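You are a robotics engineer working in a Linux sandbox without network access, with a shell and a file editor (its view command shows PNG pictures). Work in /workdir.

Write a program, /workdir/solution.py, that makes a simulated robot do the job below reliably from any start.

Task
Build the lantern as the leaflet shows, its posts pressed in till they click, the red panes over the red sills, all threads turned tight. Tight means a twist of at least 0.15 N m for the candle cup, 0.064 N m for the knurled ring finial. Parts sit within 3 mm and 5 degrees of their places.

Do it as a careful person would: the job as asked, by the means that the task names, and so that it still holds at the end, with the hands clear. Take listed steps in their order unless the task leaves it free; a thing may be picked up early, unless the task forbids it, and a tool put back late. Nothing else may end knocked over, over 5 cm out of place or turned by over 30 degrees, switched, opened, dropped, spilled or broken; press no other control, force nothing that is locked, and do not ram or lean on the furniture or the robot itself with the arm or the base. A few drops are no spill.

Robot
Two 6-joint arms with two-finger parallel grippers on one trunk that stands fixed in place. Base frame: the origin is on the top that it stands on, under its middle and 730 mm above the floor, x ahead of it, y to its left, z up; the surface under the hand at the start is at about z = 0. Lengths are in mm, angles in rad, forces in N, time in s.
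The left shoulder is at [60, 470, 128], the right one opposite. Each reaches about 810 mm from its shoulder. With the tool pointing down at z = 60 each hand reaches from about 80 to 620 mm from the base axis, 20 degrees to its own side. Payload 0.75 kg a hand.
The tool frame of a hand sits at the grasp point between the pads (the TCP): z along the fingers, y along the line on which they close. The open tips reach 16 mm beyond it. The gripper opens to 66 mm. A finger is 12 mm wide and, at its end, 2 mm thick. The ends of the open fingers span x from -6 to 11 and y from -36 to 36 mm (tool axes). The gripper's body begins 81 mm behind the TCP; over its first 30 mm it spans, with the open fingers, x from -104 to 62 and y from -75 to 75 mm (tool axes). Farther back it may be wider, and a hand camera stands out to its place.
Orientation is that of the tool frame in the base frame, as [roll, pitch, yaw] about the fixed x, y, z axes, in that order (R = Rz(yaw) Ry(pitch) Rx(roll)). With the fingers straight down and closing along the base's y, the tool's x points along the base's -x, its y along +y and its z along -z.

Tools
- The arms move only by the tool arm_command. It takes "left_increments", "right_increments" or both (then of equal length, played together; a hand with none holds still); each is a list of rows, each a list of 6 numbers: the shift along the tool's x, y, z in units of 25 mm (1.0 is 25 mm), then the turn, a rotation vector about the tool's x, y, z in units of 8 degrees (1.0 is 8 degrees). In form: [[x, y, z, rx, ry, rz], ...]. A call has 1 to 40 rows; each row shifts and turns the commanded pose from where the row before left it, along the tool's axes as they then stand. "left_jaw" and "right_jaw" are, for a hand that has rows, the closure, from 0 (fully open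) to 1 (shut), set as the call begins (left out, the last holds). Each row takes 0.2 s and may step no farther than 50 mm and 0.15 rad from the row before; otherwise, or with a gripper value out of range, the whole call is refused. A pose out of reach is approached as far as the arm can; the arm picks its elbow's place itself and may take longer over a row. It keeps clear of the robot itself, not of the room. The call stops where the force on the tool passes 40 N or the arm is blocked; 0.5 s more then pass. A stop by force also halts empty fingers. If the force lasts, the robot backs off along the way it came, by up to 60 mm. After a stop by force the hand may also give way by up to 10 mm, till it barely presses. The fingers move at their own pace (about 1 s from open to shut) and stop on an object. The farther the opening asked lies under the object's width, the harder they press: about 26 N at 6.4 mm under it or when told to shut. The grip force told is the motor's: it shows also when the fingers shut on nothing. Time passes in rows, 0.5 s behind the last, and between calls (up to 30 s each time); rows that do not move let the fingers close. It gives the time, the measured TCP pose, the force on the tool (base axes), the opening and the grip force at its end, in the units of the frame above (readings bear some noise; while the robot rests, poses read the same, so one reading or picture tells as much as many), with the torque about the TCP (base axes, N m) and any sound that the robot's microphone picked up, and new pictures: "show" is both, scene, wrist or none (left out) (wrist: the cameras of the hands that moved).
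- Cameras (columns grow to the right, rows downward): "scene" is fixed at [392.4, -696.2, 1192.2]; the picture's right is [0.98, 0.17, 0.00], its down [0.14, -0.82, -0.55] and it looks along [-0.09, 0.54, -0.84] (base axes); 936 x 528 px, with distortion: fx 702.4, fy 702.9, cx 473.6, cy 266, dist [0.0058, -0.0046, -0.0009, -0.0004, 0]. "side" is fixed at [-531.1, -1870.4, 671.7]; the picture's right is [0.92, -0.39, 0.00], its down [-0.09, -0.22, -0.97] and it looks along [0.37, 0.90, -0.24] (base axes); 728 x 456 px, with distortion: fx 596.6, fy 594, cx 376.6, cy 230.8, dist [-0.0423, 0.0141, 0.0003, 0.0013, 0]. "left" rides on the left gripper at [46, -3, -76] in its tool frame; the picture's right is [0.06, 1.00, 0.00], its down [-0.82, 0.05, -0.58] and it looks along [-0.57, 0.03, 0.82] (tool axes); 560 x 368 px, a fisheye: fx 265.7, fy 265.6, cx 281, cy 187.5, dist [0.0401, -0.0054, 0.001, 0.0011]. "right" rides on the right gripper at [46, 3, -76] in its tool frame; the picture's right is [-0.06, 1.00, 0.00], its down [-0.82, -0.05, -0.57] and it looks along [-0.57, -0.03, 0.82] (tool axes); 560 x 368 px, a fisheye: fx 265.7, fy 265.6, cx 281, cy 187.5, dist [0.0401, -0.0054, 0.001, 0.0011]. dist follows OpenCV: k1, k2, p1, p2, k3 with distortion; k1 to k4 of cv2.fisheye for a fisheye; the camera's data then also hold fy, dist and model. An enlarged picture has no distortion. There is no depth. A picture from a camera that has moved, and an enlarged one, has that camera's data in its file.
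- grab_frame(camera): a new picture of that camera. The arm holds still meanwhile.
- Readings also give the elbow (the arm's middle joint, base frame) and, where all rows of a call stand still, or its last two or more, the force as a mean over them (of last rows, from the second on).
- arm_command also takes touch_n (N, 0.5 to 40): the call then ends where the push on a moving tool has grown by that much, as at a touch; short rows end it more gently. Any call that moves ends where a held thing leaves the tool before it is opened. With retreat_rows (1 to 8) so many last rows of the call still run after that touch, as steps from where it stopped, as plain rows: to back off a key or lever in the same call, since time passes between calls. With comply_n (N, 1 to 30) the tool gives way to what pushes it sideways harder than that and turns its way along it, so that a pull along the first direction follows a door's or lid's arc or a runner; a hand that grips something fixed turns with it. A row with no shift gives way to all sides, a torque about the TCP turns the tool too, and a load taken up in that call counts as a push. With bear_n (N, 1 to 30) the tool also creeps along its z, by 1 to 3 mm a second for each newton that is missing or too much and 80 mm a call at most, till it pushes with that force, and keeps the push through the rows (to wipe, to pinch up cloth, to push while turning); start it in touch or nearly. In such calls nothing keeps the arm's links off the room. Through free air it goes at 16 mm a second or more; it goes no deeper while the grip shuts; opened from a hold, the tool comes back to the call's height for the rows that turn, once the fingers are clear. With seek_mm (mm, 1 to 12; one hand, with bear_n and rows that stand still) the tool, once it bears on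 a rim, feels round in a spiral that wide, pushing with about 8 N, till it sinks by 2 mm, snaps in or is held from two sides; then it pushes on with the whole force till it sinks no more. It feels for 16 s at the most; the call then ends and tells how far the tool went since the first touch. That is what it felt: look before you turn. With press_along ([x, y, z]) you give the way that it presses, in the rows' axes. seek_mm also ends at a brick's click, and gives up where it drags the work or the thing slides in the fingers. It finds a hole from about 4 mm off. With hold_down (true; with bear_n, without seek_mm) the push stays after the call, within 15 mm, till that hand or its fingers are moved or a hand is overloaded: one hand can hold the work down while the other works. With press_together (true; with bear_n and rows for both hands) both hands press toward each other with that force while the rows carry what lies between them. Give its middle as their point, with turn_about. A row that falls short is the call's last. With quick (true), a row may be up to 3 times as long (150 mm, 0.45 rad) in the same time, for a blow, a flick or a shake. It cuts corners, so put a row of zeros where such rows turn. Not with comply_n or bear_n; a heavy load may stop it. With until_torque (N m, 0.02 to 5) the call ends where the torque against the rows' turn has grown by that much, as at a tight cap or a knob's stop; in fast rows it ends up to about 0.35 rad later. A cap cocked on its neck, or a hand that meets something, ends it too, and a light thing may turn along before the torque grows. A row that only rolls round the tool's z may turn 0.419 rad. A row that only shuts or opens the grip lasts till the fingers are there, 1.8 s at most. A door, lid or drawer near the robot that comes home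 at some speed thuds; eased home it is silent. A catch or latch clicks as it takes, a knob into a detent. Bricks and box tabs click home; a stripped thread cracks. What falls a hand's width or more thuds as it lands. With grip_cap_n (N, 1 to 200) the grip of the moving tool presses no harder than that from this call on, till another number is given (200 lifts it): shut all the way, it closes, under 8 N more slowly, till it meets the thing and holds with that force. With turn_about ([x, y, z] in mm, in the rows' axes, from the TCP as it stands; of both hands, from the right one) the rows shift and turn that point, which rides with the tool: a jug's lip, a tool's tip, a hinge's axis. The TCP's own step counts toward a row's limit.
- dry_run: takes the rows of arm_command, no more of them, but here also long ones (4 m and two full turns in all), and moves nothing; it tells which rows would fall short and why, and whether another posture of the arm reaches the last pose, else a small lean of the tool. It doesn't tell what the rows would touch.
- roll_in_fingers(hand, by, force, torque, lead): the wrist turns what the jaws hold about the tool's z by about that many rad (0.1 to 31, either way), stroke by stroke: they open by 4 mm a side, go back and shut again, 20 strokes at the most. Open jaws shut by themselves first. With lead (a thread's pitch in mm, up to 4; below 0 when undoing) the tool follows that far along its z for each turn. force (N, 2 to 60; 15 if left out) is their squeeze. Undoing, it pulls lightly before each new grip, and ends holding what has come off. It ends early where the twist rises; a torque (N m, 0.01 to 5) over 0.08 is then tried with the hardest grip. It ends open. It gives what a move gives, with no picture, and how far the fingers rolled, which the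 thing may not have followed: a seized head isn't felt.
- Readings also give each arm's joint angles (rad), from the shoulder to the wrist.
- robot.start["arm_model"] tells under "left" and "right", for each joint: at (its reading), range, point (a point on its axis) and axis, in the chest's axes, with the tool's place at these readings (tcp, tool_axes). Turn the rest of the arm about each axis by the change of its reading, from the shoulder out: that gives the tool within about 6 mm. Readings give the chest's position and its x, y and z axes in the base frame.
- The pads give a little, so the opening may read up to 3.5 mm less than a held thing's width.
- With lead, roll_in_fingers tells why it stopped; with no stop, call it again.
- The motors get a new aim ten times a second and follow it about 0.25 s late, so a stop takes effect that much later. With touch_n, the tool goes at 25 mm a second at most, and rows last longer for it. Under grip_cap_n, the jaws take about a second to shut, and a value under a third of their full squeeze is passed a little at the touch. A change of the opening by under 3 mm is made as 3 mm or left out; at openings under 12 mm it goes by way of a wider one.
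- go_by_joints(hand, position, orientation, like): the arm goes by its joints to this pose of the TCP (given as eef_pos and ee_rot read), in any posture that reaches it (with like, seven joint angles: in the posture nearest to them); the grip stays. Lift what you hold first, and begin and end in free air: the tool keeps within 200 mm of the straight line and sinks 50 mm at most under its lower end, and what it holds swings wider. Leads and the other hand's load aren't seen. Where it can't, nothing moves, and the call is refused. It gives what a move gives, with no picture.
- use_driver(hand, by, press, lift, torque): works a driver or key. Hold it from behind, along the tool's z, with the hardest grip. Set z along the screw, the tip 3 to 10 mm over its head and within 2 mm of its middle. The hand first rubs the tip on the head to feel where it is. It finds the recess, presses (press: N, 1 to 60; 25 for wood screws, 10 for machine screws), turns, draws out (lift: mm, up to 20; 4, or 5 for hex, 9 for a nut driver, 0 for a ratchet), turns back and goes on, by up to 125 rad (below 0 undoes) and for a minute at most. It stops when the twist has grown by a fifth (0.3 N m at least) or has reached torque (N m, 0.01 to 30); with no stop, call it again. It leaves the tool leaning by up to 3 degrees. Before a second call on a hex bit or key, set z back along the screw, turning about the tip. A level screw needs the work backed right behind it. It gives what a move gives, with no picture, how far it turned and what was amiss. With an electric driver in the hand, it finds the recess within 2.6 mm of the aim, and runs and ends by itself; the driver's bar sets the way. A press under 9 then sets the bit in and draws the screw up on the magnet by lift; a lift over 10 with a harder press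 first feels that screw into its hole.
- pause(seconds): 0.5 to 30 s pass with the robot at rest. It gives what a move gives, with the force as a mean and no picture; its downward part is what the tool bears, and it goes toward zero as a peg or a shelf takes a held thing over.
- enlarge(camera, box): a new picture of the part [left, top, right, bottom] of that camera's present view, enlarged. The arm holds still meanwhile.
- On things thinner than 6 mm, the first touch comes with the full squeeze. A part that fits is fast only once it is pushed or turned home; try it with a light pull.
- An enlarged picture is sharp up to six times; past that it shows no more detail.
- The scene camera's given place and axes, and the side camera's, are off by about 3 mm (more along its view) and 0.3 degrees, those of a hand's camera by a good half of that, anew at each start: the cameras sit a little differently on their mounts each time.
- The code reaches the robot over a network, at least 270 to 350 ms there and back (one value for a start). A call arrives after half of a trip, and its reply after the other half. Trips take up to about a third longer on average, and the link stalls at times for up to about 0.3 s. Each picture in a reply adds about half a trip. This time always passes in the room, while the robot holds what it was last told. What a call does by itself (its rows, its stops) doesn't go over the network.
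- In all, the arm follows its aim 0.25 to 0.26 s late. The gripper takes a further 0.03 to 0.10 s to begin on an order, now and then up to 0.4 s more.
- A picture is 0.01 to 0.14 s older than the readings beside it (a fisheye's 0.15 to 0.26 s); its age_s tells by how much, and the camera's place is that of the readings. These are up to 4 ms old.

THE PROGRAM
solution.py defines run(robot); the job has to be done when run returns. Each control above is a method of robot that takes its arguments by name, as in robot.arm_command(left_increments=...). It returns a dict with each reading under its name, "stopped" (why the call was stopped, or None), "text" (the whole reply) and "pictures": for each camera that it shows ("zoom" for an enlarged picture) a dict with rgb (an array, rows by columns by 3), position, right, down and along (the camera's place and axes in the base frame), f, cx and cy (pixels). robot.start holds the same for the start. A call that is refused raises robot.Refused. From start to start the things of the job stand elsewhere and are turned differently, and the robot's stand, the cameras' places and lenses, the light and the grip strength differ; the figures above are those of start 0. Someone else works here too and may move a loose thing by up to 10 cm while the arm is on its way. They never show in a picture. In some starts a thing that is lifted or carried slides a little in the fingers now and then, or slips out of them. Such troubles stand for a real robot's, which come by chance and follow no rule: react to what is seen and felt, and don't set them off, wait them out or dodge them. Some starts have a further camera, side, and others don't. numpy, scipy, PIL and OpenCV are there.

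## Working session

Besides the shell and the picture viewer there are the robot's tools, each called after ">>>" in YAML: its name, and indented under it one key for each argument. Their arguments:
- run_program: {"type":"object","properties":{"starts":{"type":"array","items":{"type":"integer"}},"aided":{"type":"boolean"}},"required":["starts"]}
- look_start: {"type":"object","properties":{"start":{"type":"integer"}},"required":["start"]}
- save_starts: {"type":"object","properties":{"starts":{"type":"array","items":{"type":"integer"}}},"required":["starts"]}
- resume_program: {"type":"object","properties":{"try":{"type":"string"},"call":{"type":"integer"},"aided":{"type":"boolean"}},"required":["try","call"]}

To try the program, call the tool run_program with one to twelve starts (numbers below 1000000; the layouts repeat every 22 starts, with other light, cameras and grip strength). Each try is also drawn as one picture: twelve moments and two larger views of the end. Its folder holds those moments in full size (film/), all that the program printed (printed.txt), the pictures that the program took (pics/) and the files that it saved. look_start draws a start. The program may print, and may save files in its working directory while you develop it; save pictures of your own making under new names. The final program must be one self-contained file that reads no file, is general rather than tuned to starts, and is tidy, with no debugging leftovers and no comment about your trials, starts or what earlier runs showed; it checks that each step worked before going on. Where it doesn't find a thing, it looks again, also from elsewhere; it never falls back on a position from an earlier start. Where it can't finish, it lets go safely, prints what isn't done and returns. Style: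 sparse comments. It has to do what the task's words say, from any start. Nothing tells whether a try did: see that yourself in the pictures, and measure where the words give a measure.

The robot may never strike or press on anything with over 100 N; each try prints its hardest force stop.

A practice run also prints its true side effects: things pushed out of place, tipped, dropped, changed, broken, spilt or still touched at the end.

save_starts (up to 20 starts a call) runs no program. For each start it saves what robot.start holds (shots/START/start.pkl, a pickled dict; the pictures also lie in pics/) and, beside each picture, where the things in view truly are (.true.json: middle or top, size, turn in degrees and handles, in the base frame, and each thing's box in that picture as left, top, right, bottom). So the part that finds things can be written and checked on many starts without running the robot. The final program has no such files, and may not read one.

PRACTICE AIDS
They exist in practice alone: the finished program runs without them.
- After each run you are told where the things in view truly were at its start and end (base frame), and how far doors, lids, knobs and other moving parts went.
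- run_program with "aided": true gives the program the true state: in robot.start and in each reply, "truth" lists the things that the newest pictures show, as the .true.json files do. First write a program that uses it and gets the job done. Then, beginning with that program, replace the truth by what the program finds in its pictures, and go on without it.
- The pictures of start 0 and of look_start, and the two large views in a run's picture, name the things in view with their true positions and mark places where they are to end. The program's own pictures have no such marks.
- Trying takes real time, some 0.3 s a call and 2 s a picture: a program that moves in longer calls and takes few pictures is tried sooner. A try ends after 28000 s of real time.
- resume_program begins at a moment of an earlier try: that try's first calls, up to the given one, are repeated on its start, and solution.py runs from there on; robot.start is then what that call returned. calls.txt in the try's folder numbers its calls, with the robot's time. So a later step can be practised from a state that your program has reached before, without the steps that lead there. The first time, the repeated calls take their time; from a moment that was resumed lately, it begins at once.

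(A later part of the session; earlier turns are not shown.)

```bash
cd /workdir && cat src/g_bench.py src/h_find.py
```

```text
# ---------------------------------------------------------------- the bench: what stands where, and ways round it

FAR, UNSEEN_HEIGHT = 45.0, 135.0
ROOM = blocks_shape(500, ((-900, 900), (-900, 900), (-80, -BOARD_TOP)), ((400, 500), (-900, 900), (-20, 1000)),
                    ((315, 400), (-900, 310), (290, 400)), ((-900, 900), (580, 680), (-20, 1000)),
                    ((-900, -192), (536, 600), (332, 384)),
                    [(x, y, z) for x, z in ((176, -10), (325, 262), (380, 262), (380, -10)) for y in (-235, 235)])
MAST = blocks_shape(500, np.vstack([polygon(58, 8), polygon(58, 8, 110), polygon(40, 8, 700, at=(-60, 0, 0))]))
PEDESTAL = blocks_shape(500, np.vstack([polygon(108, 8, z) for z in (0, 20)]), ((-205, -70), (-50, 50), (0, 70)),
                        np.vstack([polygon(66, 8, z) for z in (0, 165)]))
SIGHT = polar(1, -17 * DEG)[[1, 2, 0]]


class Thing:
    """firm: it may serve as a landmark; sunk: how deep it stands in a rack; last: where it was lost; home: where it was taken."""

    def __init__(self, name, shape, T=None, kind=None, firm=False, sunk=0.0):
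        self.name, self.shape, self.T, self.kind, self.firm, self.sunk = name, shape, T, kind, firm, sunk
        self.placed, self.last, self.home = False, None, None

    def lose(self):
        self.T, self.last, self.firm = None, self.centre, False

    @property
    def centre(self):
        return apply(self.T, self.shape.middle)

    @property
    def corners(self):
        return apply(self.T, self.shape.corners)


def kit_at(T):
    """The board with the things that have set places on it."""
    things = [Thing('board', BOARD, T, firm=True), Thing('base', BASE, T @ pose(rz(30 * DEG)), firm=True)]
    things += [Thing('post', POST, T @ pose(rz(30 * DEG), (x, y, 0)), POSTS, True, POST_RACK[4]) for x, y in POST_HOLES]
    return things + [Thing('pane', PANE, T @ pose(ry(-1.5 * DEG), (x, y, 0)), PANES, False, PANE_RACK[4]) for x, y in PANE_SLOTS]


def models(things):
    return [(t.shape, t.T) for t in things]


def find_kit(views):
    """Where the board lies."""
    best = None
    for x, y in grid((300, 400), (-70, 40, 150)):
        T = shift((x, y, BOARD_TOP))
        fit = Fit(views, models(kit_at(T)), T, (40, 40, 3, 0.004, 0.004, 0.12), polish=False)
        best = fit if best is None or fit.match > best.match else best
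    return Fit(views, models(kit_at(best.T)), best.T, (6, 6, 5, 0.005, 0.005, 0.015)).T


def strain(Q):
    """How awkward each posture is; endless beyond the joints' limits."""
    room = np.minimum(Q - JOINT_LOW, JOINT_HIGH - Q)
    cost = 30 * (np.maximum(0.3 - room, 0) ** 2).sum(-1) + 0.6 * Q[..., 3] ** 2 + 0.3 * Q[..., 5] ** 2
    return np.where(room.min(-1) > 0, cost, np.inf)


def cheapest(bounds, price, most=np.inf):
    """The lowest price and its index; prices are dear to work out, and none lies under its bound."""
    best = most, None
    for i in np.argsort(bounds):
        if bounds[i] >= best[0]:
            break
        cost = price(i)
        best = (cost, i) if cost < best[0] else best
    return best


def arc(a, b):
    return norm((b - a) * [400, 500, 350, 120, 200, 80])


class Bench:
    def __init__(self, robot):
        self.robot, self.things = robot, []
        self.arms = [Arm(robot, 'left'), Arm(robot, 'right')]
        self.random = np.random.default_rng(0)

    def other(self, arm):
        return self.arms[arm is self.arms[0]]

    def free_arm(self, at):
        """The arm to look at a place with."""
        arm = self.arms[int(at[1] < 0)]
        return self.other(arm) if arm.held else arm

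    def standing(self, but=()):
        """All things whose place is known; those in a hand go with it."""
        for arm in self.arms:
            if arm.held:
                arm.held.T = arm.tool() @ arm.hold
        return [t for t in self.things if t.T is not None and t not in but]

    # ------------------------------------------------------------ looking

    def picture(self, arm, points=None):
        """A picture from a hand, enlarged round some points if they are given."""
        arm.lens.T = arm.tool() @ arm.camera_on_tool()
        if points is None:
            view = View(self.robot.grab_frame(camera=arm.name)['pictures'][arm.name])
        else:
            view = View(self.robot.enlarge(camera=arm.name, box=arm.lens.box(points))['pictures']['zoom'])
        view.T, view.arm = arm.lens.T, arm
        view.blockers = [(s, inv(view.T) @ T, 1.5) for s, T in arm.parts()[3:] + self.other(arm).parts()]
        return view

    def look(self, arm, points=None, marks=None):
        """A picture whose camera has been placed by the things that stand firm in it."""
        view = self.picture(arm, points)
        marks = marks or [t for t in self.standing() if t.firm]
        spread = 1.5 * arm.spread()
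        others = models(self.standing(marks))
        for search in (False, True)[int(spread[:3].max() > 5):]:
            fit = Fit([view], models(marks), shift(arm.tool()[:3, 3]), spread, others, search)
            if search:
                fit = Fit([view], models(marks), fit.frame, spread, others, False, 4, fit.x)
            if fit.count < 40 or fit.score > 0.5:
                break
        view.score, view.cov = fit.score if fit.count >= 40 else 0, np.diag(spread ** 2)
        if view.score > 0.4:
            view.T, view.cov = inv(fit.M) @ view.T, fit.cov
            arm.learn(view.T, fit.info)
        return view

    def vantage(self, arm, points, distance=220, rise=60 * DEG, company=None, shun=()):
        """Takes a hand's camera to where it sees these points well, if it is not at such a place already."""
        centre = points.mean(0)
        yaw, lean, far = grid(np.arange(-90, 91, 15) * DEG, np.arange(-60, 91, 15) * DEG, (0.85, 1, 1.25, 1.6)).T
        T = pose(down(yaw + heading(centre - arm.chain.shoulder), lean), centre)
        Q = np.vstack([arm.q, arm.solve(T @ shift(-arm.mount[:3, 3] - distance * far[:, None] * SIGHT))])
        eyes = apply(arm.tool(Q), arm.mount[:3, 3])
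        sight = unit(centre - eyes)
        bounds = strain(Q) + 3 * np.abs(np.log(norm(centre - eyes) / distance)) + arc(arm.q, Q) / 400
        bounds += 10 * (np.arcsin(-sight[:, 2]) - rise) ** 2
        bounds += sum(8 * np.maximum(np.abs(sight @ unit(centre - eye)) - 0.6, 0) for eye in shun)
        if any(t.T is None for t in self.things):
            bounds[arm.tool(Q)[:, 2, 3] < UNSEEN_HEIGHT] = np.inf
        bounds[0] += -1 if sight[0] @ arm.tool()[:3, :3] @ SIGHT > np.cos(13 * DEG) else np.inf
        screens = self.other(arm).parts() + models(t for t in self.standing() if norm(t.centre - centre) > 1)

        def price(i):
            if self.clearance(arm, Q[i], company=company).min() < (16 if i == 0 else 22):
                return np.inf
            hidden = [s.hides(apply(inv(U), eyes[i]), apply(inv(U), points), -1) for s, U in screens]
            return bounds[i] + 6 * np.any(hidden, 0).mean()

        best = cheapest(bounds, price)[1]
        if best is None:
            raise Trouble('no place to look from')
        if best:
            self.travel(arm, Q[best], jaw=None if arm.held else JAW)

    # ------------------------------------------------------------ keeping clear

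    def clearance(self, arm, Q, opening=None, but=(), company=None, laden=True):
        """The room round the arm at each set of joint angles; company stands in for the other arm."""
        Q, other = np.reshape(Q, (-1, 6)), self.other(arm)
        parts = arm.parts(Q, opening) + ([(arm.held.shape, arm.tool(Q) @ arm.hold)] if arm.held and laden else [])
        P = np.concatenate([apply(T, shape.points) for shape, T in parts], 1)
        berth = np.repeat([12, 10, 5, 0, 0, 0][:len(parts)], [len(shape.points) for shape, T in parts])
        hand = berth < 10
        least = UPPER_ARM.distance(apply(inv(parts[0][1]), P[:, hand]).reshape(-1, 3), FAR).reshape(len(Q), -1).min(1)
        obstacles = models(self.standing([*but, arm.held, other.held])) + [(ROOM, self.things[0].T), (MAST, np.eye(4))]
        obstacles += [(PEDESTAL, a.foot) for a in self.arms]
        for shape, T in obstacles + (other.bulk() if company is None else company):
            near = norm(P - apply(T, shape.middle)) < norm(shape.high - shape.middle) + FAR
            near &= hand | (shape is not PEDESTAL)
            if near.any():
                d = np.full(near.shape, FAR + 12)
                d[near] = shape.distance(apply(inv(T), P[near]), FAR)
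                least = np.minimum(least, (d - berth).min(1))
        return np.minimum(least, FAR)

    def route(self, arm, goal, opening=None, margin=20):
        """A path of joint angles from here to the goal that keeps clear of everything, or None."""
        ends = np.array([arm.q, goal])
        openings = {arm.opening, arm.opening if opening is None else opening}

        def room(Q):
            return np.min([self.clearance(arm, Q, o) for o in openings], 0)

        tips, tight = arm.tool(ends)[:, :3, 3], room(ends)

        def free(a, b):
            Q = np.linspace(a, b, int(arc(a, b) / 16) + 2)
            for part in (Q[2::5], Q):
                needed = (tight - 1.5 + 0.15 * norm(arm.tool(part)[:, None, :3, 3] - tips)).min(1)
                if len(part) and (room(part) < np.minimum(margin, needed)).any():
                    return False
            return True

        if free(*ends):
            return [goal]
        trees = [[[ends[0]]], [[ends[1]]]]
        for attempt in range(160):
            tree, rest = trees[attempt % 2], trees[1 - attempt % 2]
            branch = tree[self.random.integers(len(tree))] if attempt > 20 else tree[0]
            wide = min(1.0, attempt // 2 / 20)
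            rise = shift(EZ * self.random.uniform(40, 110)) @ arm.tool(branch[-1])
            via = arm.solve(rise) + wide * self.random.normal(size=6) * [0.25, 0.15, 0.25, 0.2, 0.3, 0.4]
            via = np.clip(via, JOINT_LOW, JOINT_HIGH)
            if free(branch[-1], via):
                tree.append(branch + [via])
                for other in sorted(rest, key=lambda b: arc(b[-1], via))[:3]:
                    if free(via, other[-1]):
                        path = tree[-1] + other[::-1]
                        return (path[::-1] if attempt % 2 else path)[1:]

    def travel(self, arm, goal, jaw=None, insist=True):
        """Takes an arm through free air to these joint angles; the other one makes way if it has to."""
        other = self.other(arm)
        arm.bias = np.eye(4)
        path = self.route(arm, goal, jaw)
        if path is None and insist:
            self.park(other)
            path = self.route(arm, goal, jaw) or self.route(arm, goal, jaw, 8)
        if path is None:
            raise Trouble('no clear way for the %s arm' % arm.name)
        if not arm.follow(path, jaw=jaw):
            raise Trouble('the %s arm was stopped: %s' % (arm.name, arm.reply['stopped']))

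    def park(self, arm):
        at = np.array([350, np.sign(arm.chain.shoulder[1]) * 340, 270])
        goal = arm.solve(pose(down(heading(at - arm.chain.shoulder), 15 * DEG), at))
        if arc(arm.q, goal) > 40:
            self.travel(arm, goal, insist=False)

    def make_way(self, arm, Q):
        """Parks the other arm if it is where this one is going to be."""
        other = self.other(arm)
        if self.clearance(other, other.q, company=[p for q in Q for p in arm.bulk(q)]).min() < 16:
            self.park(other)


# ---------------------------------------------------------------- finding loose parts

CELL = 90.0
CELLS = grid(np.arange(30, 650, CELL), np.arange(-585, 650, CELL), [18])
LOOKOUTS = np.array([(440, 420, 0), (250, 440, 0), (170, 290, 0), (200, 70, 0), (170, -120, 0), (190, -350, 0),
                     (420, -330, 0), (400, -60, 0), (400, 140, 0), (420, 560, 0), (300, -520, 0), (60, 100, 0)], float)


def slide_scores(view, shape, T, slides, spread):
    """How well a shape's outline fits, in its poorer directions above all, at each of many shifts."""
    size = norm(shape.high - shape.low) * view.scale(T[:3, 3])
    P, D, weight = outline(view, shape, T, (), max(3, size / 16), bare=True)
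    uv, _, normal = normals(view, P, D)
    slant = heading(normal)
    slopes = np.array([view.project(P + e) - view.project(P - e) for e in (EX, EY)], np.float32) / 2
    u, v = np.moveaxis((uv + 0.5).astype(np.float32) + np.tensordot(slides[:, :2].astype(np.float32), slopes, 1), -1, 0)
    u, v = np.clip(u, 0, view.size[0] - 1).astype(int), np.clip(v, 0, view.size[1] - 1).astype(int)
    met = edge_maps(view, spread)[np.round(slant * 8 / np.pi).astype(int) % 8, v, u]
    sectors = weight[:, None] * np.cos(slant[:, None] - around(4) / 2) ** 8
    return np.sqrt(np.maximum(met @ (sectors / (sectors.sum(0) + 1)), 0)).mean(1) ** 2


class Finder(Bench):
    def ground(self, p):
        """The height of what a thing at p would lie on."""
        return BOARD_TOP * (np.abs(apply(inv(self.things[0].T), p)[..., :2]) < BOARD.high[:2]).all(-1)

    def screens(self, but=()):
        """All known solids that may stand between a camera and the table."""
        fixed = [(ROOM, self.things[0].T), (MAST, np.eye(4))] + [(PEDESTAL, a.foot) for a in self.arms]
        return models(self.standing(but)) + fixed

    def in_sight(self, view, P, but=()):
        eye = view.T[:3, 3]
        seen = view.inside(view.project(P), 6) & (unit(P - eye) @ view.T[:3, 2] > 0.4) & (norm(P - eye) < 560)
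        for shape, T in self.screens(but) + [(s, view.T @ U) for s, U, _ in view.blockers]:
            if seen.any():
                seen[seen] = ~shape.hides(apply(inv(T), eye), apply(inv(T), P[seen]), 0)
        return seen

    def lying_way(self, thing, R, at, ground):
        """The pose in which a thing rests, turned by R, with its middle over a point."""
        return pose(R, np.r_[(at - R @ thing.shape.middle)[:2], ground - (thing.shape.corners @ R[2]).min()])

    def guesses(self, view, thing, places=CELLS, width=CELL):
        """Fits of a thing in a picture, within squares round some places; the best first."""
        shape, found = thing.shape, []
        size = norm(shape.high - shape.low)
        for at in places:
            step = max(size / 40, 2.2 / view.scale(at))
            slides = grid(*[np.arange(-width / 2, width / 2, step)] * 2, [0])
            slides = slides[self.in_sight(view, at + slides, [thing])]
            spread = next((s for s in (2.5, 4, 6) if step * view.scale(at) < s), 10)
            for ground in np.unique(self.ground(at + slides)):
                some = slides[self.ground(at + slides) == ground]
                for R in thing.kind.rests:
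                    T = self.lying_way(thing, R, at, ground)
                    scores = slide_scores(view, shape, T, some, spread)
                    found.append((scores.max(), shift(some[scores.argmax()]) @ T))
        fits, others = [], self.screens([thing])
        for _, T in sorted(found, key=lambda f: -f[0])[:60]:
            frame = shift(apply(T, shape.middle))
            if len(fits) < 12 and sum(norm(f.frame[:3, 3] - frame[:3, 3]) < size / 2 for f in fits) < 4:
                fits.append(Fit([view], [(shape, T)], frame, (3, 3, 3, 0.1, 0.1, 0.12), others))
        return sorted((f for f in fits if f.count > 15), key=lambda f: -f.proof)

    def closer(self, arm, thing, T):
        """The best fit of a thing near pose T in an enlarged picture."""
        at = apply(T, thing.shape.middle)
        view = self.picture(arm, at + 1.3 * (apply(T, thing.shape.corners) - at))
        return next(iter(self.guesses(view, thing, [at], 30)), None)

    def hunches(self, arm, view, thing):
        """Likely finds of a thing in a hand's picture that also stand up in enlarged ones."""
        tried, found = [], []
        for guess in self.guesses(view, thing):
            at = apply(guess.T, thing.shape.middle)
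            if guess.proof > 0.33 and len(tried) < 2 and all(norm(at - p) > 20 for p in tried):
                tried.append(at)
                fit = self.closer(arm, thing, guess.T)
                if fit and fit.proof > 0.42:
                    found.append((thing, fit))
        return found

    def confirm(self, arm, thing, hunch):
        """Accepts a find if it is borne out from another side."""
        corners = apply(hunch.T, thing.shape.corners)
        if any(t.kind and norm(t.centre - corners.mean(0)) < 25 for t in self.standing()):
            return
        self.vantage(arm, corners, 240, 55 * DEG, shun=[hunch.views[0].T[:3, 3]])
        self.look(arm)
        fit = self.closer(arm, thing, hunch.T)
        if fit and fit.proof > max(0.42, 1.02 - hunch.proof):
            thing.T, thing.sunk = fit.T, 0.0

    def search(self, things, near=None):
        """Looks over the table from one place after another till these things are found."""
        lookouts = LOOKOUTS if near is None else np.vstack([near * [1, 1, 0], LOOKOUTS[np.argsort(norm(LOOKOUTS - near))]])
        for rise in (75 * DEG, 50 * DEG):
            for at in lookouts:
                missing = [thing for thing in things if thing.T is None]
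                if not missing:
                    return
                arm = self.free_arm(at)
                with suppress(Trouble):
                    self.vantage(arm, polygon(60, 8, 20, at=at), 290, rise)
                    view = self.look(arm)
                    hunches = [hunch for thing in missing for hunch in self.hunches(arm, view, thing)]
                    for thing, hunch in sorted(hunches, key=lambda h: -h[1].proof):
                        if thing.T is None:
                            self.confirm(arm, thing, hunch)
```

```bash
cd /workdir && cat src/i_hands.py
```

```text
# ---------------------------------------------------------------- taking and placing

STANDOFF, LIFT, HOVER = 45.0, 24.0, 14.0
IN_HAND = np.array([3, 1.5, 3, 0.03, 0.07, 0.03])


def spare(width):
    return min(width + 18, JAW)


class Seat:
    """Where a part belongs on its carrier, in any of some poses.

    Coming down, the part meets it at height depth, is caught below height entry, and is let go at height drop or lower."""

    def __init__(self, carrier, local, depth=0.0, entry=0.0, width=20.0, within=1.0, drop=0.0):
        self.carrier, self.local, self.width, self.within = carrier, local, width, within
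        self.depth, self.entry, self.drop = depth, entry, drop
        self.final, self.part = carrier.placed, None

    @property
    def poses(self):
        return self.carrier.T @ self.local

    def mouth(self, more=0.0):
        """Points round the place where the part goes in."""
        r = self.width + more
        return self.poses[0][:3, 3] + np.vstack([polygon(r, 6, self.depth + z) for z in (1 - 0.4 * more, 0.5 * r + 10)])

    def error(self, T):
        """How far pose T is from the nearest of the seat's; a round part may be turned any way."""
        errors = gap(self.poses, T)
        return errors[norm(errors[:, 3:]).argmin()] * [1, 1, 1, 1, 1, len(self.local) <= 6]

    def nearest(self, T):
        return moved(T, -self.error(T))

    def has_caught(self, T):
        error = self.error(T)
        return error[2] < self.entry and norm(error[:2]) < 4


class Hands(Finder):
    def lantern(self):
        return [t for t in self.things if t.placed]

    def stations(self, arm, tools, rise):
        """Joint angles for coming in along the fingers, gripping and lifting, and how awkward they are."""
        Q = arm.solve(np.stack([tools @ shift(-EZ * d) for d in (STANDOFF, STANDOFF / 2, 0)]
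                               + [shift(EZ * h) @ tools for h in (rise / 2, rise)], -3))
        smooth = np.abs(np.diff(Q, axis=-2)).max((-1, -2)) < 0.7
        return Q, np.where(smooth, strain(Q).max(-1), np.inf)

    def best_turn(self, arm, thing, tools, width, rise, least=0.5):
        Q, bounds = self.stations(arm, tools, rise)

        def price(i):
            room = self.clearance(arm, Q[i, 2], spare(width), [thing], [], False)[0]
            if room > least:
                room = min(room, self.clearance(arm, Q[i], spare(width), [thing], [], False).min())
            return bounds[i] + 12 / (room - least + 1.5) if room > least else np.inf
        return cheapest(bounds, price)

    def plan(self, thing, seat, most=UNFIT):
        """The cost of the arm and grip that best serve a thing both where it lies and at a seat, and that choice."""
        kind, choices = thing.kind, []
        lowered, rise = shift(EZ * seat.drop) @ seat.poses, seat.depth + HOVER - seat.drop
        for arm in self.arms:
            for G, width, cost in kind.grips:
                cost = cost if seat.final else min(0.3 * cost, 2)
                if cost < UNFIT:
                    ends = (thing.T @ kind.turns @ G, width, thing.sunk + LIFT), (lowered @ G, width, rise)
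                    bound = cost + sum(self.stations(arm, e[0], e[2])[1].min() for e in ends)
                    choices.append([bound, cost, arm, G, width, ends])

        def price(i):
            _, cost, arm, G, width, ends = choices[i]
            there, turn = self.best_turn(arm, thing, *ends[0])
            choices[i][3] = None if turn is None else kind.turns[turn] @ G
            return np.inf if turn is None else cost + there + self.best_turn(arm, thing, *ends[1])[0]

        cost, best = cheapest([c[0] for c in choices], price, most)
        return cost, best is not None and choices[best][2:5]

    def refit(self, thing, views, sigma, **options):
        return Fit(views, [(thing.shape, thing.T)], shift(thing.centre), sigma, models(self.standing([thing])), **options)

    def approach(self, thing, arm, G, width):
        """Brings the open fingers close before a thing, measuring it on the way."""
        Q = self.stations(arm, thing.T @ G, thing.sunk + LIFT)[0]
        self.make_way(arm, Q)
        self.travel(arm, Q[0], jaw=spare(width))
        thing.firm = False
        for back, sigma in ((STANDOFF, 4), (18, 1.5)):
            if back < STANDOFF:
                arm.slide(thing.T @ G @ shift(-EZ * back))
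            fit = self.refit(thing, [self.look(arm)], sigma * np.array([1, 1, 0.7, 0.01, 0.01, 0.02]))
            if fit.score < 0.35:
                thing.lose()
                raise Trouble('the %s is not where it was' % thing.name)
            thing.T = fit.T
            if norm(gap(arm.tool(), thing.T @ G @ shift(-EZ * back))[:3]) > 4:
                arm.slide(thing.T @ G @ shift(-EZ * back))

    def take(self, thing, arm, G, width):
        self.approach(thing, arm, G, width)
        arm.slide(thing.T @ G, pace=6)
        arm.settle(thing.T @ G, within=(1.5, 1.5, 1.5 * DEG), tries=3)
        arm.grip(0)
        if abs(arm.opening - width + 1.5) > 4 or arm.opening < 0.3:
            thing.lose()
            raise Trouble('the fingers missed the %s' % thing.name)
        board = self.things[0]
        thing.home = Seat(board, inv(board.T) @ thing.T @ thing.kind.turns, thing.sunk, thing.sunk - 3, 30)
        arm.held, arm.hold, arm.least_opening = thing, inv(arm.tool()) @ thing.T, max(arm.opening - 5, 0.3)
        arm.hold[1, 3] += (inv(arm.hold @ G) @ np.r_[PAD, 1])[1]
        arm.slide(shift(EZ * (thing.sunk + LIFT)) @ arm.tool(), pace=8)
        self.inspect(arm)

    def inspect(self, arm, seat=None):
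        """Measures where the held thing is: in the hand's own picture and, at a seat, in the other's too."""
        thing, marks = arm.held, seat and seat.final and self.lantern()
        view = self.look(arm, marks=marks)
        frame, others = arm.tool() @ shift(PAD), models(self.standing([thing]))
        fit = Fit([view], [(thing.shape, thing.T)], frame, IN_HAND, others)
        if fit.score < 0.45:
            fit = max(fit, Fit([view], [(thing.shape, thing.T)], frame, IN_HAND * [3, 1, 4, 1, 4, 2], others), key=lambda f: f.score)
        if seat:
            back = np.kron(np.eye(2), frame[:3, :3].T)
            cov = 2 * (fit.cov + back @ view.cov @ back.T) + np.diag(np.repeat([0.15, 0.001], 3) ** 2)
            start = fit.T if fit.score > 0.35 else thing.T
            view = self.look(self.other(arm), seat.mouth(35), marks)
            fit = Fit([view], [(thing.shape, start)], frame, cov, others)
            if view.score < 0.4:
                raise Trouble('the place for the %s is not where it was' % thing.name)
        if fit.score > 0.3:
            arm.hold = inv(arm.tool()) @ fit.T
        return arm.tool() @ arm.hold

    def bring(self, arm, seat):
        """Takes the held thing over its seat, with the other hand watching; gives the pose chosen for it."""
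        thing, other = arm.held, self.other(arm)
        tools, rise = shift(EZ * seat.drop) @ seat.poses @ inv(arm.hold), seat.depth + HOVER - seat.drop
        turn = self.best_turn(arm, thing, tools, arm.opening, rise, -2)[1]
        if turn is None:
            raise Trouble('the %s cannot be put in as it is held' % thing.name)
        Q = self.stations(arm, tools[turn], rise)[0]
        self.make_way(arm, Q)
        self.travel(arm, Q[-1])
        if seat.depth:
            self.vantage(other, seat.mouth(), 190 + seat.width, 30 * DEG, [p for q in Q[::2] for p in arm.bulk(q)],
                         [apply(arm.tool(), arm.mount[:3, 3])])
        return seat.poses[turn]

    def line_up(self, arm, seat, point):
        """Steers the held thing, by eye, to just over a point that is given from its seat."""
        for attempt in range(5):
            T, before = self.inspect(arm, seat), arm.q
            error, J = seat.error(T) - np.r_[point, 0, 0, 0], arm.chain.jacobian(arm.q)[:, 1]
            aside = error[:2] - J[:2] / J[2] * error[2]
            ready = norm(aside) < seat.within and 1 < error[2] < 8 and norm(error[3:]) < 1.2 * DEG
            if ready or attempt == 4 or seat.has_caught(T):
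                return
            if error[2] > 10 or error[2] < 0.5:
                arm.slide(shift(EZ * (5 - error[2]) - np.r_[error[:2], 0] * (error[2] > 0.5)) @ arm.tool(), pace=6)
            goal = shift(point) @ seat.nearest(T) @ inv(arm.hold)
            arm.settle(goal, arm.hold[:3, 3], above=4, within=(0.6 * seat.within, 1.8, 0.7 * DEG))
            if arm.q is before:
                return

    def insert(self, arm, seat):
        """Starts the held thing into its seat; where it sticks, it is raised and tried a little to one side."""
        self.bring(arm, seat)
        point = EZ * seat.depth
        for attempt in range(6):
            self.line_up(arm, seat, point)
            T = arm.tool() @ arm.hold
            for push in range(2):
                if not seat.has_caught(T):
                    arm.dip(seat.error(T)[2] - seat.entry + (1 if push else 3))
                    T = self.inspect(arm, seat)
            if seat.has_caught(T):
                return
            height = seat.error(T)[2]
            point = polar(min(0.5 * attempt, 1.2), 2.4 * attempt, height if seat.entry < height < seat.depth else seat.depth)
        raise Trouble('the %s does not go in' % arm.held.name)

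    def lower(self, arm, seat):
        """Guides a thing that has entered its seat down, as far as the fingers have room."""
        for stretch in range(5):
            T = arm.tool() @ arm.hold
            height = seat.error(T)[2]
            heights = np.linspace(height, 0.5, 30)
            tools = shift(EZ * heights[:, None]) @ seat.nearest(T) @ inv(arm.hold)
            room = self.clearance(arm, arm.solve(tools), spare(arm.opening), laden=False)
            last = np.flatnonzero(np.cumprod((room > 2.5) | (heights >= min(seat.drop, height)) | (not seat.drop)))[-1]
            if height - heights[last] < 1.5:
                return
            arm.slide(tools[min(last, np.argmin(np.abs(height - 50 - heights)))], pace=5, free=False)
            if height - heights[last] < 50:
                return
            self.inspect(arm, seat)

    def let_go(self, arm):
        thing = arm.held
        thing.T, arm.held = arm.tool() @ arm.hold, None
        arm.grip(spare(arm.opening))
        return thing

    def withdraw(self, arm):
        ends = arm.tool() @ shift(np.outer(np.arange(5, STANDOFF + 1, 5), -EZ))
        arm.slide(ends[max(np.cumprod(within_limits(arm.solve(ends), 0.08)).sum() - 1, 0)])

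    def set_down(self, arm, seat):
        if seat.depth:
            self.insert(arm, seat)
            self.lower(arm, seat)
        else:
            goal = self.bring(arm, seat)
            for height, pace in ((6, 6), (0, 3)):
                self.inspect(arm)
                arm.slide(shift(EZ * height) @ goal @ inv(arm.hold), pace)
            arm.settle(goal @ inv(arm.hold), within=(2, 1, 2 * DEG), tries=2)
        self.let_go(arm)
        self.withdraw(arm)

    def plan_past(self, coming, *job):
        """The plan for a time when some more things will be standing."""
        present = self.things
        self.things = [*present, *coming]
        result = self.plan(*job)
        self.things = present
        return result

    def roomy_spots(self, thing, coming=()):
        spots = grid(np.arange(120, 500, 30), np.arange(-420, 450, 30), [30])
        solids = [(shape, T) for shape, T in self.screens([thing]) + models(coming) if shape not in (ROOM, BOARD)]
        room = np.min([shape.distance(apply(inv(T), spots), 200) for shape, T in solids], 0)
        rim = polygon(norm(thing.shape.high - thing.shape.middle) + 10, 8)
        level = np.ptp([self.ground(spots + step) for step in rim], axis=0) == 0
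        return spots[np.argsort(norm(spots - [200, 0, 0]) / 8 - np.minimum(room, 110) * level)[:4]]

    def stop_at(self, thing, at, ways):
        board = self.things[0]
        return Seat(board, inv(board.T) @ np.array([self.lying_way(thing, R, at, self.ground(at)) for R in ways]))

    def lay_out(self, thing, seat, coming=()):
        """Lays a thing down in a roomy place, so that it can be taken in a grip that serves its seat."""
        T, best = thing.T, (UNFIT, None, None)
        for at in self.roomy_spots(thing, coming):
            for R in thing.kind.lies:
                stop = self.stop_at(thing, at, [R])
                thing.T = stop.poses[0]
                later, choice = self.plan_past(coming, thing, seat, best[0])
                thing.T = T
                if choice:
                    first, choice = self.plan(thing, stop, best[0] - later)
                    best = (first + later, choice, stop) if choice else best
            if best[1]:
                self.take(thing, *best[1])
                return self.set_down(best[1][0], best[2])
        raise Trouble('no way to grip the %s' % thing.name)

    def put_aside(self, arm):
        """Puts the held thing back where it came from, or else on any free spot."""
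        thing = arm.held
        for stop in [thing.home] + [self.stop_at(thing, at, thing.kind.lies) for at in self.roomy_spots(thing)]:
            with suppress(Trouble):
                return self.set_down(arm, stop)
            self.free(arm)
            if not arm.held:
                return

    def free(self, arm):
        """After a mishap: finds out whether the hand still holds its part, and backs an empty one away."""
        if arm.held:
            arm.least_opening = 0.0
            arm.grip(0)
            arm.least_opening = max(arm.opening - 5, 0.3)
            if arm.opening < 0.3:
                self.let_go(arm).lose()
        if not arm.held and (arm.opening < JAW - 1 or self.clearance(arm, arm.q)[0] < 12):
            arm.grip(spare(arm.opening))
            with suppress(Trouble):
                self.withdraw(arm)
```

```bash
cd /workdir && cat src/j_job.py
```

```text
# ---------------------------------------------------------------- threads

PITCH = 1.0 / (2 * np.pi)  # mm per rad


class Spanner:
    """Screws a round part down with the fingers, stroke by stroke."""

    def __init__(self, job, seat, height, width):
        self.job, self.seat, self.thing, self.height, self.width = job, seat, seat.part, height, width
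        options = []
        for arm in job.arms:
            yaws = heading(self.thing.centre - arm.chain.shoulder) + np.linspace(2.4, -2.4, 49)
            for lean in np.arange(0, 61, 10) * DEG:
                Q, before = (arm.solve(self.tools(yaws, lean) @ shift(-EZ * back)) for back in (0, 25))
                fine = (strain(Q) < 5) & within_limits(before)
                fine &= job.clearance(arm, Q, spare(width), [self.thing], []) > 1.5
                runs = np.split(np.arange(len(yaws)), np.flatnonzero(np.diff(fine)) + 1)
                options += [(np.ptp(yaws[r]) - 1.5 * lean, arm, lean, yaws[r]) for r in runs if fine[r[0]] and len(r) > 6]
        if not options:
            raise Trouble('no room to turn the %s' % self.thing.name)
        self.arm, self.lean, yaws = max(options, key=lambda o: o[0])[1:]
        self.yaws, self.yaw = np.linspace(yaws[0], yaws[-1], round(np.ptp(yaws) / 0.28) + 1), yaws[0]
        job.make_way(self.arm, self.arm.solve(self.tools(self.yaws, self.lean)))
        job.travel(self.arm, self.arm.solve(self.tools(self.yaw, self.lean) @ shift(-EZ * 25)), jaw=spare(width))
        self.measure(2)
        self.arm.slide(self.tools(self.yaw, self.lean), pace=8)

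    def tools(self, yaws, lean):
        return pose(down(yaws, lean), apply(self.thing.T, EZ * self.height)) @ shift(-PAD * [0.6, 1, 1])

    def measure(self, sigma=1.0):
        """How high the part stands over its seat."""
        job, T = self.job, self.thing.T
        view = job.look(self.arm, marks=job.lantern())
        fit = Fit([view], [(KNURL if self.thing.shape is FINIAL else self.thing.shape, T)], shift(self.thing.centre),
                  [0.7 * sigma, 0.7 * sigma, sigma, 0.01, 0.01, 0.01], models(job.lantern()))
        if view.score < 0.4 or fit.score < 0.35:
            raise Trouble('the %s is not where it was' % self.thing.name)
        self.thing.T = fit.T
        return self.seat.error(fit.T)[2]

    def grasp(self, squeeze):
        self.arm.settle(self.tools(self.yaw, self.lean), within=(1, 1.5, 1.5 * DEG), tries=3)
        self.arm.grip(0, squeeze)

    def swing(self, yaw, sink=0.0):
        yaws = np.linspace(self.yaw, yaw, int(abs(yaw - self.yaw) / 0.08) + 2)[1:]
        path, self.yaw = self.arm.solve(shift(-EZ * sink) @ self.tools(yaws, self.lean)), yaw
        if not self.arm.follow(path, 38 - 10 * self.lean * bool(sink), free=not sink):
            raise Trouble('the hand was stopped at the %s' % self.thing.name)

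    def turn(self, station):
        """Turns the part on to a station of the stroke; gives the twist that the wrist then feels."""
        self.swing(self.yaws[station], 2.5)
        if self.arm.opening < self.width - 4:
            raise Trouble('the fingers slid off the %s' % self.thing.name)
        return self.arm.reply[self.arm.name + '_torque'][2]

    def feel(self):
        return np.mean([self.job.robot.pause(seconds=0.5)[self.arm.name + '_torque'][2] for _ in range(3)])

    def rewind(self):
        self.arm.grip(spare(self.width))
        self.swing(self.yaws[0])

    def tighten(self, twist):
        """Turns till the twist stands this far above that of the free-running thread, or the fingers only slip."""
        stations, lead = range(1, len(self.yaws)), PITCH * np.ptp(self.yaws)
        self.grasp(10)
        running = np.array([self.turn(station) for station in stations])
        running = np.polyval(np.polyfit(stations, running, 2 * bool(self.lean)), stations)
        heights, tight = [], False
        while not tight:
            self.rewind()
            heights.append(self.measure())
            if len(heights) * lead > 14:
                raise Trouble('the %s does not screw down' % self.thing.name)
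            earlier = heights[:-int(np.ceil(1.2 / lead))]
            if earlier and earlier[-1] - heights[-1] < 0.3 and heights[-1] < 1:
                break
            if heights[-1] > lead + 0.6:
                self.grasp(10)
                self.turn(-1)
            else:
                self.grasp(20)
                tight = any(self.turn(s) > free + twist and self.feel() > free + twist for s, free in zip(stations, running))
        self.arm.grip(spare(self.width))
        self.job.withdraw(self.arm)


# ---------------------------------------------------------------- the job

LANTERN = blocks_shape(500, np.vstack([polygon(r, 6, z) for r, z in ((89, 0), (80, 140), (50, 165), (15, 195))]))


def upright(turns, at, yaw=0.0):
    return pose(rz(yaw + around(turns)), at)


class Job(Hands):
    def __init__(self, robot):
        super().__init__(robot)
        self.loose = [Thing(name, kind.shape, None, kind) for name, kind in (
            ('dome', DOMES), ('crown ring', RINGS), ('candle', CANDLES), ('candle cup', CUPS), ('finial', FINIALS))]
        self.dome, self.finial, self.clicked = self.loose[0], self.loose[-1], []

    def survey(self):
        """Finds the board, in the scene's picture or else in a hand's, and then the loose parts."""
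        scene = View(self.robot.grab_frame(camera='scene')['pictures']['scene'])
        scene.blockers = [(s, inv(scene.T) @ T, 8) for arm in self.arms for s, T in arm.parts()]
        for source in (None, *self.arms):
            for arm in self.arms:
                arm.forget()
            T = find_kit([self.picture(source) if source else scene])
            self.things = kit_at(pose(rz(heading(T[:3, 0])), [T[0, 3], T[1, 3], BOARD_TOP])) + self.loose
            if min(self.look(arm).score for arm in self.arms) > 0.45:
                self.base = self.things[1]
                self.base.placed = True
                return self.search(self.loose)
        raise Trouble('the kit is nowhere to be seen')

    def redness(self, patches, normal, rise):
        """How red each patch, (thing, points on it), is; seen from where its face shows."""
        points = [apply(thing.T, P) for thing, P in patches]
        readings, arm, shun = [[] for _ in patches], self.free_arm(np.mean(points, (0, 1))), []
        for attempt in range(4):
            self.vantage(arm, np.vstack(points), 280, rise, shun=shun)
            view = self.look(arm)
            shun.append(view.T[:3, 3])
            for (thing, _), P, found in zip(patches, points, readings):
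                facing = np.abs(unit(P - view.T[:3, 3]) @ thing.T[:3, :3] @ normal) > 0.25
                u, v = np.rint(view.project(P[self.in_sight(view, P, [thing]) & facing])).astype(int).T
                found += list(np.log((view.rgb[v, u, 0] + 10.0) / (view.rgb[v, u, 1] + 10.0)))
            values = np.array([np.median(found) if len(found) > 5 else np.nan for found in readings])
            if np.diff(np.sort(values))[2] > 0.15 and np.isfinite(values).all():
                break
        return np.nan_to_num(values, nan=np.nanmean(values))

    def sort_panes(self):
        panes = [t for t in self.things if t.kind is PANES]
        red = self.redness([(t, grid([-2], range(-20, 21, 8), range(40, 95, 8))) for t in panes], EX, 45 * DEG)
        for pane, rank in zip(panes, np.argsort(np.argsort(red))):
            pane.name = 'red pane' if rank > 2 else 'brass pane'

    def sort_sills(self):
        top = grid(SILL_CIRCLE + np.array([-2, 0, 2]), range(-15, 16, 5), [SILL_TOP])
        red = self.redness([(self.base, top @ rz(a + 30 * DEG).T) for a in around(6)], EZ, 55 * DEG)
        self.first_red = int(red[1::2].sum() > red[::2].sum())

    def track(self, arm):
        """Finds the base anew, since it stands loose on the board; what is built on it goes along."""
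        built, shun = self.lantern(), []
        for spread in (4, 8, 40, 40):
            if shun:
                self.vantage(arm, self.base.corners, 300, 55 * DEG, shun=shun[1:])
            view = self.look(arm, marks=[t for t in self.standing(built) if t.firm])
            shun.append(view.T[:3, 3])
            sigma, others = (spread, spread, 0.5, 0.003, 0.003, spread / 130), models(self.standing(built))
            fit = Fit([view], models(built), self.base.T, sigma, others)
            if view.score > 0.45 and fit.score > 0.45 and fit.count > 80:
                level = motion(self.base.T, fit.x * [1, 1, 0, 0, 0, 1])
                for thing in built:
                    thing.T = level @ thing.T
                return
        raise Trouble('the base is nowhere to be seen')

    def face_wick(self, candle):
        """Makes sure which end of the candle has the wick."""
        arm = self.free_arm(candle.centre)
        self.vantage(arm, candle.corners, 200, 60 * DEG)
        self.look(arm)
        view, ends = self.picture(arm, candle.centre + 1.5 * (candle.corners - candle.centre)), []
        for T in (candle.T, candle.T @ pose(rx(np.pi), 2 * CANDLE.middle)):
            T = Fit([view], [(CANDLE, T)], shift(candle.centre), (3, 3, 3, 0.06, 0.06, 0.06)).T
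            wick = Fit([view], [(WICK, T)], shift(apply(T, EZ * 48)), np.repeat([0.6, 0.05], 3), search=False, reach=6)
            ends.append((wick.score if wick.count > 2 else 0.45, T))
        candle.T = max(ends, key=lambda end: end[0])[1]

    # ------------------------------------------------------------ one part

    def sight_in(self, thing, seat, shun=()):
        """Looks whether a thing stands in or near a seat, and notes its pose if so."""
        T = seat.poses[0] if thing.T is None else seat.nearest(thing.T)
        arm, corners = self.free_arm(T[:3, 3]), apply(T, thing.shape.corners)
        self.vantage(arm, corners, 260, 45 * DEG, shun=shun)
        view = self.look(arm, np.vstack([corners, seat.mouth(35)]), seat.final and self.lantern())
        frame, others = shift(apply(T, thing.shape.middle)), models(self.standing([thing]))
        fit = Fit([view], [(thing.shape, shift(EZ * 3) @ T)], frame, (2, 2, 5, 0.04, 0.04, 0.04), others)
        if fit.score > 0.55:
            thing.T, thing.sunk = fit.T, max(seat.depth - seat.error(fit.T)[2], 0)
        return fit.score > 0.55

    def recover_part(self, part, seat):
        """Finds a lost part: it may have fallen into its seat, or back into its rack, or lie on the table."""
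        for place in (seat, part.home):
            if part.last is not None and place and norm((place.poses[0][:3, 3] - part.last)[:2]) < 30:
                if self.sight_in(part, place):
                    seat.part = part if seat.has_caught(part.T) else None
                    return
        self.search([part], part.last)

    def fetch(self, parts, seat):
        """Gets the handiest of some like parts into a hand."""
        if parts[0].kind is CANDLES and (parts[0].T[2, 2] < 0.9 or parts[0].last is not None):
            self.face_wick(parts[0])
        for attempt in range(2):
            best = UNFIT, None, None
            for part in parts:
                cost, choice = self.plan(part, seat, best[0])
                best = (cost, choice, part) if choice else best
            if best[1]:
                return self.take(best[2], *best[1])
            self.lay_out(parts[0], seat)
        raise Trouble('no way to grip the %s' % parts[0].name)

    def verify(self, arm, seat):
        """Checks that the part sits in its seat, first from where this hand's camera is."""
        part = seat.part
        view = self.look(arm, np.vstack([part.corners, seat.mouth(20)]), self.lantern())
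        part.T = seat.nearest(part.T)
        fit = self.refit(part, [view], [1, 1, 4, 0.015, 0.015, 0.03])
        part.T, seen, shun = fit.T, view.score > 0.4 and fit.score > 0.55 and fit.count > 15, [view.T[:3, 3]]
        for attempt in range(3):
            error = gap(seat.nearest(part.T) @ shift(part.shape.middle), part.T @ shift(part.shape.middle))
            if seen and norm(error[:3]) < 2.3 and norm(error[3:]) < 3.5 * DEG:
                part.T, part.placed, part.firm = seat.nearest(part.T), True, True
                return
            if attempt < 2:
                seen = self.sight_in(part, seat, shun)
                shun.append(self.free_arm(part.centre).lens.T[:3, 3])
        if part.kind not in (CUPS, FINIALS, POSTS):
            seat.part = None
        raise Trouble('the %s does not sit in its place' % part.name)

    def mount(self, name, seat, finish):
        parts = [t for t in self.things if t.name == name and not t.placed]
        for part in parts:
            if part.T is None and not seat.part:
                self.recover_part(part, seat)
        arm = None
        if not seat.part:
            parts = [part for part in parts if part.T is not None]
            if not parts:
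                raise Trouble('the %s is nowhere to be seen' % name)
            if not self.holder():
                self.fetch(parts, seat)
            arm = self.holder()
            arm.heard.clear()
            self.insert(arm, seat)
            if arm.held.kind in (CUPS, FINIALS):
                arm.dip(2)
            else:
                self.lower(arm, seat)
            seat.part = self.let_go(arm)
        elif not self.sight_in(seat.part, seat) or not seat.has_caught(seat.part.T):
            seat.part.lose()
            seat.part = None
            raise Trouble('the %s has left its place' % name)
        watcher = self.other(finish(arm, seat))
        self.verify(watcher, seat)
        with suppress(Trouble):
            self.track(watcher)

    def holder(self):
        return next((arm for arm in self.arms if arm.held), None)

    def leave(self, arm, seat):
        if arm:
            self.withdraw(arm)
        return arm

    def press_home(self, arm, seat):
        """Takes a post by its pin, so that the fingertips bear on its shoulder, and presses till it clicks."""
        post, height = seat.part, POST_SHOULDER + 8.0
        post.T = seat.nearest(post.T)
        if not arm:
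            choice = self.plan(post, seat)[1]
            if not choice:
                raise Trouble('no room to press the post')
            arm = choice[0]
            self.approach(post, *choice)
        tool = arm.tool()
        R = down(heading(tool[:3, 1]) - np.pi / 2, min(np.arccos(-tool[2, 2]), 30 * DEG))
        for attempt in range(6):
            if any('snap' in a.heard for a in self.arms):
                break
            tool = pose(R, apply(seat.nearest(post.T), EZ * height)) @ shift(-PAD)
            if attempt:
                self.look(arm, marks=self.lantern())
            arm.slide(tool, pace=8)
            arm.settle(tool, within=(1, 1, 1.5 * DEG))
            arm.grip(0)
            if 2.5 < arm.opening < 8:
                self.bear_down(arm)
            else:
                height += 2 if arm.opening > 8 else -2
            arm.grip(32)
        self.withdraw(arm)
        if not any('snap' in a.heard for a in self.arms):
            raise Trouble('the post has not clicked')
        return arm

    def bear_down(self, arm):
        start = arm.tool()[:3, 3]
        for force in range(6, 35, 4):
            if 'snap' in arm.heard or not arm.follow([arm.q], push=-EZ * force):
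                break
            if norm(arm.tool()[:3, 3] - start) > 8 or arm.opening < 2:
                break
        arm.follow([arm.q], free=False)

    def screw_down(self, arm, seat):
        self.leave(arm, seat)
        height, width, twist = (22, 44.4, 0.21) if seat.part.kind is CUPS else (9, 24.2, 0.12)
        spanner = Spanner(self, seat, height, width)
        spanner.tighten(twist)
        return self.other(spanner.arm)

    # ------------------------------------------------------------ all parts

    def finial_seat(self):
        return Seat(self.base, upright(24, EZ * (DOME_SEAT + DOME_NECK)), DOME_STUD - DOME_NECK, 6.9, 14, 0.7)

    def ready_finial(self):
        """Moves the finial away while there is room, if the lantern would later be in the way of the hand."""
        seat, coming = self.finial_seat(), [Thing('lantern', LANTERN, self.base.T)]
        if self.holder():
            self.put_aside(self.holder())
        self.search([self.finial], self.finial.last)
        if self.finial.T is not None and not self.plan_past(coming, self.finial, seat, 14)[1]:
            self.lay_out(self.finial, seat, coming)

    def steps(self):
        """The leaflet's steps: the part, its seat, and what is left to do once it is in."""
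        base, left = self.base, self.arms[0].chain.shoulder
        yield 'candle cup', Seat(base, upright(24, EZ * CUP_FOOT), STUD_TOP - CUP_FOOT, 5.8, 24, 0.7), self.screw_down
        yield 'candle', Seat(base, upright(24, EZ * (CUP_FOOT + 14)), 16, 12, 24), self.leave
        for a in sorted(around(6), key=lambda a: -norm(apply(base.T, polar(POST_CIRCLE, a)) - left)):
            yield 'post', Seat(base, upright(6, polar(POST_CIRCLE, a, POST_FOOT)), SOCKET_TOP - POST_FOOT, 8.5, 12, 1.4), self.press_home
        self.persist(self.sort_sills)
        for k in sorted(range(6), key=lambda k: -abs(base.T[:3, :3] @ polar(1, (k * 60 + 30) * DEG) @ [1, 1.7, 0])):
            a = (k * 60 + 30) * DEG
            seat = Seat(base, upright(2, polar(SILL_CIRCLE, a, SILL_TOP), a), POST_FOOT + POST_LENGTH - SILL_TOP, 98, 34, 0.8, 28)
            yield 'red pane' if k % 2 == self.first_red else 'brass pane', seat, self.leave
        yield 'crown ring', Seat(base, upright(6, EZ * RING_SEAT), 9, 5, 70), self.leave
        yield 'dome', Seat(base, upright(6, EZ * DOME_SEAT), DOME_PLATE, 3.5, 70), self.leave
        yield 'finial', self.finial_seat(), self.screw_down

    def persist(self, task, *details, tries=6):
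        """Tries a task again after each mishap; a grip that has failed twice is given up."""
        for attempt in range(tries):
            try:
                if attempt:
                    self.track(self.free_arm(self.base.centre))
                    if attempt % 2 == 0 and self.holder():
                        self.put_aside(self.holder())
                return task(*details)
            except (Trouble, self.robot.Refused) as mishap:
                trouble = Trouble(mishap)
                for arm in self.arms:
                    self.free(arm)
        raise trouble

    def prepare(self):
        self.survey()
        self.persist(self.sort_panes)
        self.persist(self.track, self.arms[1])
        with suppress(Trouble):
            self.persist(self.ready_finial, tries=3)

    def build(self):
        self.prepare()
        for step in self.steps():
            self.persist(self.mount, *step)

    def stand_back(self):
        for arm in self.arms:
            with suppress(Trouble):
                if arm.held:
                    self.put_aside(arm)
                self.park(arm)
```

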